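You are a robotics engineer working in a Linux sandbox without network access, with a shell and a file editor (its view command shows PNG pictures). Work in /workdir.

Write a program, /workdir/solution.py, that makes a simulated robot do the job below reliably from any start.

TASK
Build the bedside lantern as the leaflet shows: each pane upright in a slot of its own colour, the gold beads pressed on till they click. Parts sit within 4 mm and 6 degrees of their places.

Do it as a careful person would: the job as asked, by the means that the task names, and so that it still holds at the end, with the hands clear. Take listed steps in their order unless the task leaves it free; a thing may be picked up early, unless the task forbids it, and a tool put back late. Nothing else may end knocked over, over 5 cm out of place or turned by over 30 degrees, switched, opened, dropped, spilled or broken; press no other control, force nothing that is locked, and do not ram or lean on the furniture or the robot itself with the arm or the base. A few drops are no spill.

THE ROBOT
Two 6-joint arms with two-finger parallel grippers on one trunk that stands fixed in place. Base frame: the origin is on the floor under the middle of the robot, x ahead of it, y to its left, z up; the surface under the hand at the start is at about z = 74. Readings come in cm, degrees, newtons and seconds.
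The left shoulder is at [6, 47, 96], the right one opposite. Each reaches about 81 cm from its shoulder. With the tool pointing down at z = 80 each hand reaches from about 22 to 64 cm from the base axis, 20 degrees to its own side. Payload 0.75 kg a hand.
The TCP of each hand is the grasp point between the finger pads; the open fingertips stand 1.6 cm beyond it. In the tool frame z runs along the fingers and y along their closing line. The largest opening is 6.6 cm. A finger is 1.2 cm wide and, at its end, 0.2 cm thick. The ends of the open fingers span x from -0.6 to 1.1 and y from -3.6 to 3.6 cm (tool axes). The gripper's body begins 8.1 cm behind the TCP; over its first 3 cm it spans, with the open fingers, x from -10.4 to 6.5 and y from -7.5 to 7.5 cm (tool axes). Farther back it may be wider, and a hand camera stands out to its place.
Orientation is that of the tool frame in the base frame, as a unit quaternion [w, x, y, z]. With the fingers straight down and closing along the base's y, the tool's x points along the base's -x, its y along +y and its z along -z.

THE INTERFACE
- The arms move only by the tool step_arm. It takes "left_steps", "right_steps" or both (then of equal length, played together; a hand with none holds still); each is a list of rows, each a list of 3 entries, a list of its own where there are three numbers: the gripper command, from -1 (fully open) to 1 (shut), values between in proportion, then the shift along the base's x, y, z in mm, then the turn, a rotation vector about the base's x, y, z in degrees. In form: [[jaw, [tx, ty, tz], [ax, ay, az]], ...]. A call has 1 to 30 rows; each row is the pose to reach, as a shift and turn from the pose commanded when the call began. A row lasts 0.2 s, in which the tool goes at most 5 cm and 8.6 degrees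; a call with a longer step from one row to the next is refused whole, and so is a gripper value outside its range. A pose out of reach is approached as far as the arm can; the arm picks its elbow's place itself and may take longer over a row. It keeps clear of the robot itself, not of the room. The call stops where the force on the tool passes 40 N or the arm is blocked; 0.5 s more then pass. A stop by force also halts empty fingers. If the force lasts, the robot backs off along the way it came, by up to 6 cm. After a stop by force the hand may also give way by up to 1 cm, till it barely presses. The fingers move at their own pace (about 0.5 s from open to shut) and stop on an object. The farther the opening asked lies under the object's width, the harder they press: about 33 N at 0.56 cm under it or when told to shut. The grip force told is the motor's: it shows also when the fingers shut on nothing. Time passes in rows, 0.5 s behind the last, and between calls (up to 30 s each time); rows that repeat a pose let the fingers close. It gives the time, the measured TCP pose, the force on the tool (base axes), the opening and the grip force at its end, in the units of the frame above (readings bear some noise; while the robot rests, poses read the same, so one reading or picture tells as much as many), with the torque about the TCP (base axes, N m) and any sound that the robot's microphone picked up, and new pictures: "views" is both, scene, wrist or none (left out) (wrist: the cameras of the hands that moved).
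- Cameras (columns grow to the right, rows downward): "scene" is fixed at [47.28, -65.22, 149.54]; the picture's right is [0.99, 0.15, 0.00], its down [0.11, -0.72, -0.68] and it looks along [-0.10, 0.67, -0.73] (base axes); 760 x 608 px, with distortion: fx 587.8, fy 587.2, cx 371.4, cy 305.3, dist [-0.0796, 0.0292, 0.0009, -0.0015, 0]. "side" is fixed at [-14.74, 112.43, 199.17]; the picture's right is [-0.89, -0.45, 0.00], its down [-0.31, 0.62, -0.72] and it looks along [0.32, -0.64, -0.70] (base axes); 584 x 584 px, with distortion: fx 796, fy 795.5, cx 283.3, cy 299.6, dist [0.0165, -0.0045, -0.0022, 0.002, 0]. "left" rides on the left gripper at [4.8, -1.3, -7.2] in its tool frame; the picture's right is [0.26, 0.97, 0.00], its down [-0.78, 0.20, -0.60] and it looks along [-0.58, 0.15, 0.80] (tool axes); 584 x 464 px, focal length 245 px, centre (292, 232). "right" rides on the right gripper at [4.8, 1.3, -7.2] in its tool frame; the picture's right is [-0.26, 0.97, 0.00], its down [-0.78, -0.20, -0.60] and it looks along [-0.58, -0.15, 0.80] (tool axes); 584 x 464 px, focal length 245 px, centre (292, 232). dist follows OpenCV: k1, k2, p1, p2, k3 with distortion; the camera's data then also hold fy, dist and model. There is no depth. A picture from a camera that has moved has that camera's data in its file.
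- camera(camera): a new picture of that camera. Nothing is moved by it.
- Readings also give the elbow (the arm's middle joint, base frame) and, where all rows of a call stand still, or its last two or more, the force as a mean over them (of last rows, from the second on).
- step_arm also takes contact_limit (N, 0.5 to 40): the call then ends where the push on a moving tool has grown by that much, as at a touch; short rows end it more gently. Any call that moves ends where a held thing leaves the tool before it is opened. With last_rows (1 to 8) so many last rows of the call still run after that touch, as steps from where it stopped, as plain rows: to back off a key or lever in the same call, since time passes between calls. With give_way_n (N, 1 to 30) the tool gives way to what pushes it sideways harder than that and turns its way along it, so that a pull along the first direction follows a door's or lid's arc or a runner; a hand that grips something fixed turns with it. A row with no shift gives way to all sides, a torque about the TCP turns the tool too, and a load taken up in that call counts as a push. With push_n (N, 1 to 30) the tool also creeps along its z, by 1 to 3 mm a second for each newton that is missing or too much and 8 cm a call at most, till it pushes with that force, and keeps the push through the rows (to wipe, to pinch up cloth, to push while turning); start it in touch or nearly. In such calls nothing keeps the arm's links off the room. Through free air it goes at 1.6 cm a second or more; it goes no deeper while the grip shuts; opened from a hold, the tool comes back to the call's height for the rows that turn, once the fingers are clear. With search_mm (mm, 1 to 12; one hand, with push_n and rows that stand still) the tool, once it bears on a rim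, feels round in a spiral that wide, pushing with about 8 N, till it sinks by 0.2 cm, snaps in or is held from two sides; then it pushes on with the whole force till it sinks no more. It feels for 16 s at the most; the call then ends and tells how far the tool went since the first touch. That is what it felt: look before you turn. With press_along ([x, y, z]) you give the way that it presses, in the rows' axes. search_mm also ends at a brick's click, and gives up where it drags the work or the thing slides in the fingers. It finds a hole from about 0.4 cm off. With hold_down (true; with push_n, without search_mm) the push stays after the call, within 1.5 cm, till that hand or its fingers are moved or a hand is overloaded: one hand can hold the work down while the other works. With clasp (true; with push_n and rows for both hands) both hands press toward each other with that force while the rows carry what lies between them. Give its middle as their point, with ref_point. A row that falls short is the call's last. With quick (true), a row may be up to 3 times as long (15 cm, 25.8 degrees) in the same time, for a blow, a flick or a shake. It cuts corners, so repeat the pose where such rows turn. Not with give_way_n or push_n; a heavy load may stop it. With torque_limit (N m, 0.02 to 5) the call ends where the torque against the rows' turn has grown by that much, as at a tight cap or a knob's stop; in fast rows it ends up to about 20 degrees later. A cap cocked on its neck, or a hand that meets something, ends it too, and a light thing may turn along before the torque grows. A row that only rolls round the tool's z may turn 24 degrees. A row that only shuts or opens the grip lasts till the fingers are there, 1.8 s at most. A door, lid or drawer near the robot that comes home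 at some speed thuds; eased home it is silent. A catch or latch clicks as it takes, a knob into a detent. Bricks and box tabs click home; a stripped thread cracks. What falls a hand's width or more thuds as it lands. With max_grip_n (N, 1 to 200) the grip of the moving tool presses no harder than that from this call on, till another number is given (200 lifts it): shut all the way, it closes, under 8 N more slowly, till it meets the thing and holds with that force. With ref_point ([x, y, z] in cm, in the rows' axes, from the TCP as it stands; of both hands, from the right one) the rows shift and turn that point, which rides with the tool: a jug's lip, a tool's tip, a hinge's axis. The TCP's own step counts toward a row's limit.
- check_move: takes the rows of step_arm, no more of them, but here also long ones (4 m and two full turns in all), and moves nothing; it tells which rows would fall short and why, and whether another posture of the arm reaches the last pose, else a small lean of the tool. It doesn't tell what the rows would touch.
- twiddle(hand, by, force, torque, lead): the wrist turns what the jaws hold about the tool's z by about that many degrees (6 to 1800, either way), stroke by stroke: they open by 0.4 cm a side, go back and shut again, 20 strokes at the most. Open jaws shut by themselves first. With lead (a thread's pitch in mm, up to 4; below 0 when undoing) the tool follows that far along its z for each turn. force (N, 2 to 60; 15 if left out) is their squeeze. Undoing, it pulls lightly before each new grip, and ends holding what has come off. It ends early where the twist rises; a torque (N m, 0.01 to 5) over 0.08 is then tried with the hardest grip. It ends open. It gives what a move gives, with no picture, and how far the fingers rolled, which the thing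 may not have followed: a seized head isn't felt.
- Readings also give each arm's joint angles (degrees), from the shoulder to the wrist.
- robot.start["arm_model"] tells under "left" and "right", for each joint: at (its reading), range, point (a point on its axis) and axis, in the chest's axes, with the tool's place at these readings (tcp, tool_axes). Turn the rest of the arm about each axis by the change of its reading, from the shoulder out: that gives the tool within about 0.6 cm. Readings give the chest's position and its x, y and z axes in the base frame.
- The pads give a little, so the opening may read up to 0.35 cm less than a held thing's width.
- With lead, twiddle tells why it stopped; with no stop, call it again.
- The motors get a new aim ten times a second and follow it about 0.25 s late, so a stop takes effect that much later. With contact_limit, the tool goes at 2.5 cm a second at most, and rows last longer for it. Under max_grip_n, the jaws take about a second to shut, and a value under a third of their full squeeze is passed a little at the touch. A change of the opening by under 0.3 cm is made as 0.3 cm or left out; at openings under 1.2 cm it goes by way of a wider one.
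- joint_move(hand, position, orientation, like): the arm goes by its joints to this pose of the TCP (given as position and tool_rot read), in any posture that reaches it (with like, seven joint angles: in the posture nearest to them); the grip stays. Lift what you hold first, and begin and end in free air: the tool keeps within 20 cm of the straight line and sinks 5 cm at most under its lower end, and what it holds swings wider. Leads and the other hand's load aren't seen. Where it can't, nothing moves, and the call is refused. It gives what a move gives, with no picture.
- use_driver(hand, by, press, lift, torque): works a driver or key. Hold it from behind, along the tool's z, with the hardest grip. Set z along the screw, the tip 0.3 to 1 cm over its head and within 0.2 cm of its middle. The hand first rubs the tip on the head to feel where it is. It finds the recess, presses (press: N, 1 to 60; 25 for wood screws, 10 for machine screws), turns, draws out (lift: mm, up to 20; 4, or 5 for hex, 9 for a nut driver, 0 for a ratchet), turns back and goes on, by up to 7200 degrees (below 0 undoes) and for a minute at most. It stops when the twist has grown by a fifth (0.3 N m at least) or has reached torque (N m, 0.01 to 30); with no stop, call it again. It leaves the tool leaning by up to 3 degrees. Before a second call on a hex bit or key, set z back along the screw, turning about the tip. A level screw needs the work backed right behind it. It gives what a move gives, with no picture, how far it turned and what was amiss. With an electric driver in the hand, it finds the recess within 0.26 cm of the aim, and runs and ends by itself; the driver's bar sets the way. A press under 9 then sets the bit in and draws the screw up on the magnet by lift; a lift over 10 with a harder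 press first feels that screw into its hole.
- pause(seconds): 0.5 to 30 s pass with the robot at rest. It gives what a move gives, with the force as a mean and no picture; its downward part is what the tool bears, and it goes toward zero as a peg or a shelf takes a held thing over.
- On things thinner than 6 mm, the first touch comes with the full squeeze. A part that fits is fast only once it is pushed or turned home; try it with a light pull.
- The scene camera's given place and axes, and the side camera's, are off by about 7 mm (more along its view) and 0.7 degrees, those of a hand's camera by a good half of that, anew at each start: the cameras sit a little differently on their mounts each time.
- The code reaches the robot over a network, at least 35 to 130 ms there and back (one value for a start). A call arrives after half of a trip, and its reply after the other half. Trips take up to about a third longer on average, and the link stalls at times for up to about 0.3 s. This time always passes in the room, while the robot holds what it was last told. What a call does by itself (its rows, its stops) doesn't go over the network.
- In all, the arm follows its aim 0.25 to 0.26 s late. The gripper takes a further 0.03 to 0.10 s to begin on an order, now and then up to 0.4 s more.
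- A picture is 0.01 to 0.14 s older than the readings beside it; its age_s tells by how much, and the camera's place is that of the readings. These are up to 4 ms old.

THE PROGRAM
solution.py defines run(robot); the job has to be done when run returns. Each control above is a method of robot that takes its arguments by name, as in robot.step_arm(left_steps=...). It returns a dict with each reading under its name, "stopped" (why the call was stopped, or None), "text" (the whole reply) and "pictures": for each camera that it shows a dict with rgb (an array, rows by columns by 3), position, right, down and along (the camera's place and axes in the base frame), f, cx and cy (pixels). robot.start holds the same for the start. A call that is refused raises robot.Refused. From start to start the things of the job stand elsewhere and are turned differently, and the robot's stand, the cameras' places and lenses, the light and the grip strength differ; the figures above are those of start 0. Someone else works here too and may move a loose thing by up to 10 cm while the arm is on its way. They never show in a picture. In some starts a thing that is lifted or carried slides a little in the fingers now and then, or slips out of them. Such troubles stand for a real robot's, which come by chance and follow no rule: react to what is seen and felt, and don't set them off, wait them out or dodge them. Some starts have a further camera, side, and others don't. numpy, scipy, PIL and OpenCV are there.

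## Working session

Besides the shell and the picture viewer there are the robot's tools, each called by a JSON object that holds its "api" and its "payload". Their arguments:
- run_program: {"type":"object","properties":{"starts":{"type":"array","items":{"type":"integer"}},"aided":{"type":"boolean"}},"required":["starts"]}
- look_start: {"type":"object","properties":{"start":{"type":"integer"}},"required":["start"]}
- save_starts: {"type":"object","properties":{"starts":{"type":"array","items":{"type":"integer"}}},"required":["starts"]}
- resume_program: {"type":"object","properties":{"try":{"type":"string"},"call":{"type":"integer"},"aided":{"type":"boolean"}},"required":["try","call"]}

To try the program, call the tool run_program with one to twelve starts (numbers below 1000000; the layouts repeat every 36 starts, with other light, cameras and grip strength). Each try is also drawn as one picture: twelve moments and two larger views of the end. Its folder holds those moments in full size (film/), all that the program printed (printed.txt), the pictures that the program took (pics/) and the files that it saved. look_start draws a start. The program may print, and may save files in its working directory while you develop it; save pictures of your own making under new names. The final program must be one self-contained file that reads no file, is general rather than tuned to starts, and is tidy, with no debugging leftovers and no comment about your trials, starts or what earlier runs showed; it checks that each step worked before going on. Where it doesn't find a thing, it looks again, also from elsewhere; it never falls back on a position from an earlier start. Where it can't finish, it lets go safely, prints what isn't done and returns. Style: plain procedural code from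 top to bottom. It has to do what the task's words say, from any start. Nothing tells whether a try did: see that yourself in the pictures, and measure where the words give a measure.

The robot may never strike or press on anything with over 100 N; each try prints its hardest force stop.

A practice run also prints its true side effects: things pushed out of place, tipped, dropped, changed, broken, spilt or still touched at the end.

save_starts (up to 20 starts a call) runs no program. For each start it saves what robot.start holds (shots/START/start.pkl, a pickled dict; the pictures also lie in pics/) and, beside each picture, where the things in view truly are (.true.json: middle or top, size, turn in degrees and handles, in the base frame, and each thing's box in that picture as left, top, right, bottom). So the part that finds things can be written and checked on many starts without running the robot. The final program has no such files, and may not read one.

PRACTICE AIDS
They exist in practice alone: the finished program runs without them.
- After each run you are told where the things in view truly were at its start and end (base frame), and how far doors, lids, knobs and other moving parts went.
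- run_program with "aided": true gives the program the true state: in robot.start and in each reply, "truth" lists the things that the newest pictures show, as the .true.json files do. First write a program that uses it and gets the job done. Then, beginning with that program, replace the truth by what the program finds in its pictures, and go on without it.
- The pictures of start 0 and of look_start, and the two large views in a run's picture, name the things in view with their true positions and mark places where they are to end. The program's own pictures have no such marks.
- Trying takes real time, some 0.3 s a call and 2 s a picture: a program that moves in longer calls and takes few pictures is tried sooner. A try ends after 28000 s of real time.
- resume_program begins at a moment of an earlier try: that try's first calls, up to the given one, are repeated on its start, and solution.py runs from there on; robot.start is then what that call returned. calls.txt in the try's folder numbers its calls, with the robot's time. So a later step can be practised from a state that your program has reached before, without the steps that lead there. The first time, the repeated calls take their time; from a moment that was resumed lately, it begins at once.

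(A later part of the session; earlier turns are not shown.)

{"api": "run_program", "payload": {"starts": [0], "aided": true}}

```text
start 0: the program ran to its end; ended at 56 s after 46 calls; force stops 4, the hardest at 50 N; side effects: none; picture: runs/013_start0/film.png
truly, at the start (base frame, cm): lantern plinth middle [51.5, 3.0, 76.5], turned -90.0 degrees; electric candle middle [55.8, -11.8, 78.0], turned 30.0 degrees; lantern post middle [38.5, -12.0, 81.7], turned -90.0 degrees; lantern post middle [38.5, -16.4, 81.7], turned -90.0 degrees; lantern post middle [38.5, -20.8, 81.7], turned -90.0 degrees; lantern post middle [38.5, -25.2, 81.7], turned -90.0 degrees; lantern post middle [38.5, -29.6, 81.7], turned -90.0 degrees; lantern post middle [38.5, -34.0, 81.7], turned -90.0 degrees; green pane middle [41.8, 39.0, 80.4], turned -90.0 degrees; blue pane middle [41.8, 30.0, 80.4], turned -90.0 degrees; orange pane middle [41.8, 21.0, 80.4], turned -90.0 degrees; green pane middle [56.8, 30.0, 80.4], turned -90.0 degrees; blue pane middle [56.8, 21.0, 80.4], turned -90.0 degrees; orange pane middle [56.8, 39.0, 80.4], turned -90.0 degrees; lantern roof middle [56.7, -28.8, 77.4], turned -178.0 degrees; gold bead middle [32.6, 23.6, 75.4], turned 2.0 degrees
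truly, at the end (base frame, cm): lantern plinth middle [51.5, 3.0, 76.5], turned -90.0 degrees; electric candle middle [55.8, -11.8, 78.0], turned 30.0 degrees; lantern post middle [38.5, -12.0, 81.7], turned -90.0 degrees; lantern post middle [38.5, -16.4, 81.7], turned -90.0 degrees; lantern post middle [38.5, -20.8, 81.7], turned -90.0 degrees; lantern post middle [38.5, -25.2, 81.7], turned -90.0 degrees; lantern post middle [38.5, -29.6, 81.7], turned -90.0 degrees; lantern post middle [38.5, -34.0, 81.7], turned -90.0 degrees; green pane middle [41.8, 39.0, 80.4], turned -90.0 degrees; blue pane middle [41.8, 30.0, 80.4], turned -90.0 degrees; orange pane middle [41.8, 21.0, 80.4], turned -90.0 degrees; green pane middle [56.8, 30.0, 80.4], turned -90.0 degrees; blue pane middle [56.8, 21.0, 80.4], turned -90.0 degrees; orange pane middle [56.8, 39.0, 80.4], turned -90.0 degrees; lantern roof middle [56.7, -28.8, 77.4], turned -178.0 degrees; gold bead middle [32.6, 23.6, 75.4], turned 2.0 degrees
STOP  stopped in row 2 (right hand): the force on the tool passed its limit at 44 N (the readings are from after the stop); the commanded pose is now the measured one []
STOP  stopped in row 3 (right hand): the force on the tool passed its limit at 41 N (the readings are from after the stop); the commanded pose is now the measured one []
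STOP  stopped in row 2 (right hand): the force on the tool passed its limit at 50 N (the readings are from after the stop); the commanded pose is now the measured one []
STOP  stopped in row 2 (right hand): the force on the tool passed its limit at 41 N (the readings are from after the stop); the commanded pose is now the measured one []
[ 20. -20. 110.   0.  10.   0.] [ 48. -32. 123.] every row is in reach
[ 20. -10. 140.  90.  40. -90.] [ 35. -23.  97.] every row is in reach
[  20.  -10.  140.  130.   60. -130.] [ 38. -21. 109.] every row is in reach
[  20.  -10.  140.  130.   90. -130.] [ 31. -22. 117.] every row is in reach
[ 20. -10. 100.   0. 110. 175.] [ 28. -39. 108.] every row is in reach
[ 20. -10. 100.   0.  90. 175.] [ 35. -37. 107.] every row is in reach
[ 20. -10. 100.   0.  70. 175.] [ 41. -34. 108.] every row is in reach
[ 20. -10. 100.   0. 120.   0.] [ 25. -40. 109.] every row is in reach
[ 20. -10. 100.   0. 110.  90.] [ 28. -39. 108.] every row is in reach
[ 70. -10. 130.   0.  50.   0.] [ 16. -19.  92.] every row is in reach
[ 85.   0. 120.   0.  60.   0.] [  9. -15.  91.] every row is in reach
[ 50. -30. 150.   0.  30.   0.] [ 23. -27.  93.] every row is in reach
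[ 50. -10. 140.   0.  50.   0.] [ 21. -29.  87.] every row is in reach
[ 20. -40. 160.   0.  20.   0.] [ 29. -39.  93.] every row is in reach
[ 60.  10. 130.   0.  40.   0.] [ 21. -21.  82.] every row is in reach
dict_keys(['stopped', 'text', 'every row is in reach', 'truth', 'pictures'])
```

```bash
cd /workdir && ls && wc -l src/* *.py && cat src/a_base.py kin.py
```

```text
G.json
cal.pkl
cams.pkl
dev.py
dry.py
ex2.py
ex3.py
ex4.py
ex5.py
ex6.py
ex7.py
ex8.py
ex9.py
ex_aim.py
explore_head.py
geo.py
kin.py
mo.py
mont.py
pics
runs
shots
solution.py
src
start0
t1.py
t10.py
t11.py
t12.py
t2.py
t3.py
t4.py
t5.py
t6.py
t7.py
t8.py
t9.py
truth_all.py
v
   62 src/a_base.py
   69 src/b_solid.py
  107 src/c_edges.py
  126 dev.py
   23 dry.py
   27 ex2.py
   41 ex3.py
   19 ex4.py
   36 ex5.py
   21 ex6.py
   19 ex7.py
   42 ex8.py
   18 ex9.py
   34 ex_aim.py
   24 explore_head.py
   51 geo.py
   39 kin.py
   52 mo.py
   22 mont.py
  205 solution.py
   13 t1.py
   42 t10.py
   43 t11.py
   45 t12.py
   16 t2.py
   41 t3.py
   13 t4.py
   33 t5.py
   15 t6.py
   16 t7.py
    8 t8.py
   15 t9.py
   11 truth_all.py
 1348 total
import cv2
import numpy as np
from scipy.spatial import ConvexHull
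from scipy.spatial.transform import Rotation

cv2.setNumThreads(1)

# ---------------------------------------------------------------- poses (4 x 4 matrices, cm)

UP = np.array([0.0, 0.0, 1.0])


def unit(v):
    return v / np.maximum(np.linalg.norm(v, axis=-1, keepdims=True), 1e-9)


def pose(axes, origin):
    T = np.eye(4)
    T[:3, :3], T[:3, 3] = axes, origin
    return T


def shift(x, y=None, z=0.0):
    return pose(np.eye(3), x if y is None else (x, y, z))


def turn(axis, degrees):
    i, j = {"x": (1, 2), "y": (2, 0), "z": (0, 1)}[axis]
    T = np.eye(4)
    T[i, i] = T[j, j] = np.cos(np.radians(degrees))
    T[j, i] = np.sin(np.radians(degrees))
    T[i, j] = -T[j, i]
    return T


def inverse(T):
    return pose(T[:3, :3].T, -T[:3, :3].T @ T[:3, 3])


def apply(T, points):
    return np.asarray(points, float) @ T[:3, :3].T + T[:3, 3]


def twist(v):
    """Pose from a shift (cm) and a rotation vector (degrees)."""
    return pose(cv2.Rodrigues(np.radians(np.array(v[3:], float)))[0], v[:3])


def untwist(T):
    return np.r_[T[:3, 3], Rotation.from_matrix(T[:3, :3]).as_rotvec(degrees=True)]


def heading(v):
    return np.degrees(np.arctan2(v[1], v[0]))


def wrap(degrees, period=360.0):
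    return (degrees + period / 2) % period - period / 2


def angle_between(a, b):
    return np.degrees(np.arccos(np.clip(unit(a) @ unit(b), -1, 1)))
import numpy as np
from scipy.spatial.transform import Rotation as Rot
def R_of(q): return Rot.from_quat([q[1],q[2],q[3],q[0]]).as_matrix()
DOWN=np.diag([-1.,1,-1])
def rz(a): return Rot.from_euler('z',a,degrees=True).as_matrix()
def ry(a): return Rot.from_euler('y',a,degrees=True).as_matrix()
def rx(a): return Rot.from_euler('x',a,degrees=True).as_matrix()
def fk(m,q):
    R=np.eye(3);t=np.zeros(3)
    for a,p,ax,qq in zip(m['at'],m['point'],m['axis'],q):
        ax=np.array(ax,float)
        if not ax.any(): continue
        Q=Rot.from_rotvec(ax/np.linalg.norm(ax)*np.radians(qq-a)).as_matrix()
        t=t+R@(np.array(p)-Q@np.array(p)); R=R@Q
    return R@np.array(m['tcp'])+t+[0,0,96], R@np.array(m['tool_axes']).T
SH={'left':np.array([6,47,96.]),'right':np.array([6,-47,96.])}
LU=np.hypot(30,5.955); AU=np.degrees(np.arctan2(5.955,30)); LF=30.0; LW=19.97
RANGE=np.array([[-175,175],[-104,70],[2,178],[-175,175],[-105,126],[-175,175]],float)
def fk0(h,q):
    s=-1 if h=='left' else 1
    R=rz(s*q[0])@ry(q[1]); p=SH[h]+R@[5.955,0,30]
    R=R@ry(q[2]); e=p; p=p+R@[0,0,LF]
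    R=R@rz(s*q[3])@ry(q[4])@rz(s*q[5])
    return p+R@[0,0,LW],R
def ik(h,p,R,flip=False):
    s=-1 if h=='left' else 1
    w=np.array(p)-R[:,2]*LW-SH[h]; d=np.linalg.norm(w)
    c=(d*d-LU*LU-LF*LF)/(2*LU*LF)
    if abs(c)>1: return None
    b=np.degrees(np.arccos(c))
    q1=np.degrees(np.arctan2(w[1],w[0]))
    el=np.degrees(np.arctan2(np.hypot(w[0],w[1]),w[2]))
    q2=el-np.degrees(np.arctan2(LF*np.sin(np.radians(b)),LU+LF*c))-AU
    q3=b+AU
    M=(rz(q1)@ry(q2+q3)).T@R
    sg=-1 if flip else 1
    q5=sg*np.degrees(np.arccos(np.clip(M[2,2],-1,1)))
    q4=np.degrees(np.arctan2(sg*M[1,2],sg*M[0,2])); q6=np.degrees(np.arctan2(sg*M[2,1],-sg*M[2,0]))
    return np.array([s*q1,q2,q3,s*q4,q5,s*q6])
```

```bash
cd /workdir && cat src/b_solid.py src/c_edges.py geo.py && cat G.json
```

```text
# ---------------------------------------------------------------- convex solids

def solid(points, colour, edges=True):
    """Convex hull of the points, with its planes and, if asked, the edges that pictures are matched to."""
    points = np.asarray(points, float)
    hull = ConvexHull(points)
    face = np.repeat(np.arange(len(hull.simplices)), 3)
    corner = np.tile(np.arange(3), len(hull.simplices))
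    other = hull.neighbors.ravel()
    bend = np.sum(hull.equations[face, :3] * hull.equations[other, :3], axis=1)
    keep = (face < other) & (bend < 0.9999) & edges
    face, corner, other = face[keep], corner[keep], other[keep]
    ends = np.stack([hull.simplices[face, (corner + 1) % 3], hull.simplices[face, (corner + 2) % 3]], axis=1)
    middle = (points.min(0) + points.max(0)) / 2
    return {"points": points, "colour": np.array(colour, float), "planes": np.unique(hull.equations.round(5), axis=0),
            "ends": ends, "sides": np.stack([hull.equations[face], hull.equations[other]], axis=1),
            "sharp": bend[keep] < 0.8, "middle": middle, "radius": np.linalg.norm(points - middle, axis=1).max()}


def lathe(profile, sides=24):
    """Points of a round body about z from (radius, height) pairs; with six sides the radius is that of the corners."""
    a = np.radians((np.arange(sides) + 0.5) * 360 / sides)
    grow = 1.0 if sides == 6 else 1 + (1 - np.cos(np.pi / sides)) * 2 / 3
    return np.concatenate([np.stack([r * grow * np.cos(a), r * grow * np.sin(a), np.full(sides, z)], 1)
                           for r, z in profile])


def box(xs, ys, zs):
    return np.array([(x, y, z) for x in xs for y in ys for z in zs], float)


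def shape(solids):
    """Solids gathered into one body, with their edges in common arrays."""
    first = np.cumsum([0] + [len(s["points"]) for s in solids])
    body = {key: np.concatenate([s[key] for s in solids]) for key in ("points", "sides", "sharp")}
    body["ends"] = np.concatenate([s["ends"] + k for s, k in zip(solids, first)])
    body["owner"] = np.concatenate([np.full(len(s["ends"]), k) for k, s in enumerate(solids)])
    body["middles"] = np.array([s["middle"] for s in solids])
    body["radii"] = np.array([s["radius"] for s in solids])
    body["solids"] = solids
    return body


def cast(bodies, eye, rays):
    """First hit of each unit ray on a list of (shape, pose): distance, body number, solid number and shaded colour."""
    near = np.full(len(rays), 1e-4)
    which, part = np.full(len(rays), -1), np.full(len(rays), -1)
    colour = np.full((len(rays), 3), (150.0, 125.0, 100.0))
    for b, (body, T) in enumerate(bodies):
        origin, local = apply(inverse(T), eye), rays @ T[:3, :3]
        to = body["middles"] - origin
        tangent = np.sum(to * to, axis=1) - body["radii"] ** 2
        inside = to @ local.T > np.where(tangent > 0, np.sqrt(np.abs(tangent)), -1e9)[:, None]
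        for k in np.flatnonzero(inside.any(1)):
            planes, index = body["solids"][k]["planes"], np.flatnonzero(inside[k])
            gap = planes[:, :3] @ origin + planes[:, 3]
            front = gap > 0
            if not front.any():
                continue
            nearness = (planes[:, :3] / (-gap[:, None] + 1e-12)) @ local[index].T
            enter = nearness[front].min(0)
            hit = (enter > nearness[~front].max(0, initial=0)) & (enter > near[index])
            index = index[hit]
            rise = planes[front][nearness[front][:, hit].argmin(0), :3] @ T[2, :3]
            near[index], which[index], part[index] = enter[hit], b, k
            colour[index] = body["solids"][k]["colour"] * (0.72 + 0.28 * rise[:, None])
    return 1 / near, which, part, colour


# ---------------------------------------------------------------- edges in pictures

def tint(rgb):
    """Colours as (brightness, redness, blueness) on a log scale, so that differences do not depend on the light."""
    v = np.log(np.asarray(rgb, np.float32) + 14)
    return np.stack([0.45 * v[..., 1], v[..., 0] - v[..., 1], v[..., 2] - v[..., 1]], axis=-1)


def prepare(picture):
    """A picture without lens distortion, with its pinhole data and its camera's stated pose."""
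    rgb, f, centre = picture["rgb"], picture["f"], np.array([picture["cx"], picture["cy"]])
    if "dist" in picture:
        lens = np.array([[f, 0, centre[0]], [0, picture.get("fy", f), centre[1]], [0, 0, 1]])
        pinhole = np.array([[f, 0, centre[0]], [0, f, centre[1]], [0, 0, 1]])
        rgb = cv2.undistort(rgb, lens, np.array(picture["dist"], float), None, pinhole)
    rgb = cv2.GaussianBlur(rgb.astype(np.float32), (0, 0), 0.55)
    axes = Rotation.from_matrix(np.array([picture["right"], picture["down"], picture["along"]]).T).as_matrix()
    return {"rgb": rgb, "tint": tint(rgb), "f": f, "centre": centre - 0.5, "size": np.array(rgb.shape[1::-1]),
            "stated": pose(axes, picture["position"])}


def project(view, camera, points):
    p = apply(inverse(camera), points)
    return view["centre"] + view["f"] * p[..., :2] / np.maximum(p[..., 2:], 0.05), p[..., 2]


def rays_through(view, camera, pixels):
    flat = (pixels - view["centre"]) / view["f"]
    return unit(np.c_[flat, np.ones(len(flat))] @ camera[:3, :3].T)


def in_picture(view, pixels, border=3):
    return np.all((pixels > border) & (pixels < view["size"] - 1 - border), axis=-1)


def look_up(image, pixels):
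    flat = np.ascontiguousarray(pixels.reshape(len(pixels), -1, 2), np.float32)
    return cv2.remap(image, flat, None, cv2.INTER_LINEAR, borderMode=cv2.BORDER_REPLICATE).reshape(*pixels.shape[:-1], -1)


def edge_samples(view, camera, bodies, wanted, spacing=4.0, most=400):
    """Points on the visible edges of the wanted bodies, each with the colours expected on its two sides."""
    eye, found = camera[:3, 3], []
    for b in wanted:
        body, T = bodies[b]
        facing = body["sides"] @ np.r_[apply(inverse(T), eye), 1] > 0
        edge = np.flatnonzero(np.where(body["sharp"], facing.any(1), facing[:, 0] != facing[:, 1]))
        a, z = apply(T, body["points"])[body["ends"][edge].T]
        count = np.ceil(np.linalg.norm(z - a, axis=1) / 0.15).astype(int)
        i = np.repeat(np.arange(len(edge)), count)
        along = (np.arange(len(i)) - np.repeat(np.cumsum(count) - count, count) + 0.5) / count[i]
        step = ((z - a) / count[:, None])[i]
        points = a[i] + (z - a)[i] * along[:, None]
        pixels, depth = project(view, camera, points)
        tangent = (project(view, camera, points + 0.01 * step)[0] - pixels) * 100
        length = np.cumsum(np.linalg.norm(tangent, axis=1) * (in_picture(view, pixels) & (depth > 2)))
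        if len(length) and length[-1] > 0:
            k = np.flatnonzero(np.diff(np.floor(length / max(spacing, length[-1] / most)), prepend=0))
            found.append((np.full(len(k), b), body["owner"][edge[i[k]]], edge[i[k]], along[k], points[k], step[k],
                          pixels[k], unit(tangent[k, ::-1] * [1, -1])))
    if not sum(len(f[0]) for f in found):
        return None
    s = dict(zip(("body", "part", "edge", "along", "point", "step", "pixel", "normal"), map(np.concatenate, zip(*found))))
    beside = np.concatenate([s["pixel"] - 0.9 * s["normal"], s["pixel"] + 0.9 * s["normal"]])
    distance, which, part, colour = (v.reshape(2, len(s["body"]), -1) for v in
                                     cast(bodies, eye, rays_through(view, camera, beside)))
    own = (which[..., 0] == s["body"]) & (part[..., 0] == s["part"])
    clear = own | (distance[..., 0] > np.linalg.norm(s["point"] - eye, axis=1) - 0.4)
    s["contrast"] = tint(colour[1]) - tint(colour[0])
    s["inner"] = np.where(own[0], -1.0, 1.0)
    s["colour"] = tint(np.where(own[0][:, None], colour[0], colour[1]))
    keep = own.any(0) & clear.all(0) & (np.linalg.norm(s["contrast"], axis=1) > 0.1)
    return {key: v[keep] for key, v in s.items()} if keep.sum() > 3 else None


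def likeness(seen, expected):
    """0 to 1: how much a change of colour across an edge is like the expected one."""
    size, due = np.linalg.norm(seen, axis=-1), np.linalg.norm(expected, axis=-1)
    cos = np.maximum(np.sum(seen * expected, axis=-1) / (size * due + 1e-6), 0)
    return cos ** 2 * np.minimum(size / (0.06 + 0.35 * due), 1) ** 2


def edge_candidates(view, s, reach):
    """For each sample, the offsets (pixels along its normal) of the picture's edges nearby, and their likeness."""
    d = np.arange(-reach - 1.5, reach + 1.6, 0.5)
    line = s["pixel"][:, None] + d[None, :, None] * s["normal"][:, None]
    aside = 0.8 * s["normal"][:, None, ::-1] * [1, -1]
    rgb = (look_up(view["rgb"], line + aside) + look_up(view["rgb"], line - aside)) / 2
    slope = np.linalg.norm(rgb[:, 2:] - rgb[:, :-2], axis=2)
    before, peak, after = slope[:, 1:-3], slope[:, 2:-2], slope[:, 3:-1]
    colours = tint(rgb)
    weight = likeness(colours[:, 6:] - colours[:, :-6], s["contrast"][:, None]) * (peak >= before) * (peak > after)
    weight *= in_picture(view, line[:, 3:-3], 1)
    offset = d[3:-3] + np.clip(0.25 * (after - before) / (2 * peak - before - after + 1e-6), -0.25, 0.25)
    best = np.argsort(-weight, axis=1)[:, :6]
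    return np.take_along_axis(offset, best, 1), np.take_along_axis(weight, best, 1)


def edge_scores(view, s, pixels, normals, width):
    """Mean likeness of the picture's edges to the samples, for many trial placings (first axis) of them."""
    key = ("smooth", width)
    if key not in view:
        view[key] = cv2.GaussianBlur(view["tint"], (0, 0), 0.5 * width)
    seen = look_up(view[key], pixels + width * normals) - look_up(view[key], pixels - width * normals)
    return np.mean(likeness(seen, s["contrast"]) * in_picture(view, pixels), axis=1)
# parametric geometry for development
G=dict(PR=9.8,PH=2.0,SC=8.2,SO=1.12,SI=0.72,SH=3.8,RL=2.4,RA=7.1,RI=0.3,RO=0.6,RH=3.3,RC=0.15,GO=2.45,GI=2.05,GH=2.6,
       BX0=-21,BX1=12,BY0=-42,BY1=42,
       TF=0.62,TG=1.8,TR=0.85,TH=12.0,TP=0.32,TP1=13.7,TP2=0.17,TT=14.2,HR=1.2,HH=1.6,
       LEAN=2.0,PX=0.0,NW=2.85,NT=0.25,NH=11.6,NB=0.35,KL=2.2,KT=0.65,KH=1.2,
       CR=1.9,CH=5.1,CF=0.4,
       FR=9.5,FH=0.5,FC=7.0,FD=1.6,FE=2.8,FK=1.1,FK1=5.2,FK2=0.7,FT=5.7,FO=0.45,FS=8.2,
       QR=0.9,QL=2.4,QT=1.7,QE=0.6,QH=0.38,GX=-15,GY0=-10,GD=4.0,GR=0.25,GZ=0.7)
WOOD,TABLE,RED,BRASS,DARK=(185,130,68),(200,170,130),(135,52,38),(205,145,45),(45,18,8)
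COL={'blue':(70,105,165),'orange':(225,115,45),'green':(70,145,55)}
LIGHT={'blue':(165,175,190),'orange':(255,215,150),'green':(190,205,130)}
def plinth_shape(g):
    s=[solid(lathe([(g['PR'],0),(g['PR'],g['PH'])],6),RED),
       solid(lathe([(g['GO'],g['PH']),(g['GO'],g['GH'])],32),BRASS),
       solid(lathe([(g['GI'],g['GH']-.02),(g['GI'],g['GH']+.003)],32),RED)]
    for k in range(6):
        at=turn('z',60*k+30)@shift(g['SC'],0)
        s+=[solid(apply(at,lathe([(g['SO'],g['PH']),(g['SO'],g['SH'])])),BRASS),
            solid(apply(at,lathe([(g['SI'],g['SH']-.02),(g['SI'],g['SH']+.003)])),DARK)]
        for side in(-1,1):
            cut=[(g['RI'],g['PH']),(g['RO'],g['PH']),(g['RO'],g['RH']),(g['RI']+g['RC'],g['RH']),(g['RI'],g['RH']-1.5*g['RC'])]
            s.append(solid(apply(turn('z',60*k),[(g['RA']+side*x,y,z) for x,z in cut for y in(-g['RL'],g['RL'])]),COL[['blue','orange','green'][k%3]]))
    return shape(s)
HOLD_POST=[(-13,-15-4.4*k) for k in range(6)]
HOLD_PANE=[(-9.7,18,'orange'),(-9.7,27,'blue'),(-9.7,36,'green'),(5.3,18,'blue'),(5.3,27,'green'),(5.3,36,'orange')]
def board_shape(g):
    B=(130,88,48)
    s=[solid(box((g['BX0'],g['BX1']),(g['BY0'],g['BY1']),(-.6,0)),WOOD)]
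    for x,y in HOLD_POST: s.append(solid(apply(shift(x,y),lathe([(g['HR'],0),(g['HR'],g['HH'])],16)),B))
    for x,y,_ in HOLD_PANE: s.append(solid(box((x-g['KT'],x+g['KT']),(y-g['KL'],y+g['KL']),(0,g['KH'])),B))
    for k in range(6): s.append(solid(apply(shift(g['GX'],g['GY0']+k*g['GD']),lathe([(g['GR'],0),(g['GR'],g['GZ'])],8)),B))
    return shape(s)
def post_shape(g):
    C=(120,42,30)
    return shape([solid(lathe([(g['TF'],0),(g['TF'],g['TG'])]),C),solid(lathe([(g['TR'],g['TG']),(g['TR'],g['TH'])]),C),solid(lathe([(g['TP'],g['TH']),(g['TP'],g['TP1']),(g['TP2'],g['TT'])],16),C)])
def pane_shape(g,c):
    w,t,h,b=g['NW'],g['NT'],g['NH'],g['NB']
    return shape([solid(box((-t,t),(-w,w),(0,h)),COL[c]),solid(box((-t-.003,t+.003),(b-w,w-b),(3,h-b)),LIGHT[c])])
def candle_shape(g):
    return shape([solid(lathe([(g['CR'],0),(g['CR'],g['CH'])],32),(250,225,175)),solid(lathe([(.2,g['CH']),(g['CF'],g['CH']+.8),(.08,6.8)],12),(240,160,55))])
def roof_shape(g):
    C=(150,58,42)
    s=[solid(lathe([(g['FR'],0),(g['FR'],g['FH'])],6),C),solid(lathe([(g['FC'],g['FH']),(g['FD'],g['FE'])],6),C),
       solid(lathe([(g['FK'],g['FE']),(g['FK'],g['FK1']),(g['FK2'],g['FT'])]),BRASS)]
    for k in range(6): s.append(solid(apply(turn('z',60*k+30)@shift(g['FS'],0),lathe([(g['FO'],g['FH']-.02),(g['FO'],g['FH']+.003)],16)),DARK))
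    return shape(s)
def bead_shape(g):
    return shape([solid(lathe([(g['QR'],0),(g['QR'],g['QT']),(g['QE'],g['QL'])]),(190,135,30)),solid(lathe([(g['QH'],-.003),(g['QH'],.02)],16),DARK)])

import os
if os.path.exists('/workdir/G.json'): G.update(json.load(open('/workdir/G.json')))
{"PR": 9.683, "PH": 2.016, "SC": 7.793, "SO": 0.937, "SI": 0.614, "SH": 3.737, "RL": 2.289, "RA": 6.751, "RI": 0.285, "RO": 0.692, "RH": 3.196, "RC": 0.15, "GO": 2.324, "GI": 1.978, "GH": 2.726, "BX0": -19.965, "BX1": 12.862, "BY0": -41.815, "BY1": 41.784, "TF": 0.62, "TG": 1.8, "TR": 0.821, "TH": 11.782, "TP": 0.32, "TP1": 13.7, "TP2": 0.17, "TT": 14.2, "HR": 1.177, "HH": 1.68, "LEAN": -2.461, "PX": 0.0, "NW": 2.816, "NT": 0.259, "NH": 11.528, "NB": 0.363, "KL": 2.306, "KT": 0.675, "KH": 1.2, "CR": 1.896, "CH": 4.957, "CF": 0.4, "FR": 9.574, "FH": 0.533, "FC": 7.0, "FD": 1.6, "FE": 2.8, "FK": 1.1, "FK1": 5.2, "FK2": 0.7, "FT": 5.7, "FO": 0.45, "FS": 7.8, "QR": 0.9, "QL": 2.4, "QT": 1.7, "QE": 0.6, "QH": 0.38, "GX": -14.5, "GY0": -10.0, "GD": 4.0, "GR": 0.25, "GZ": 0.7}
```

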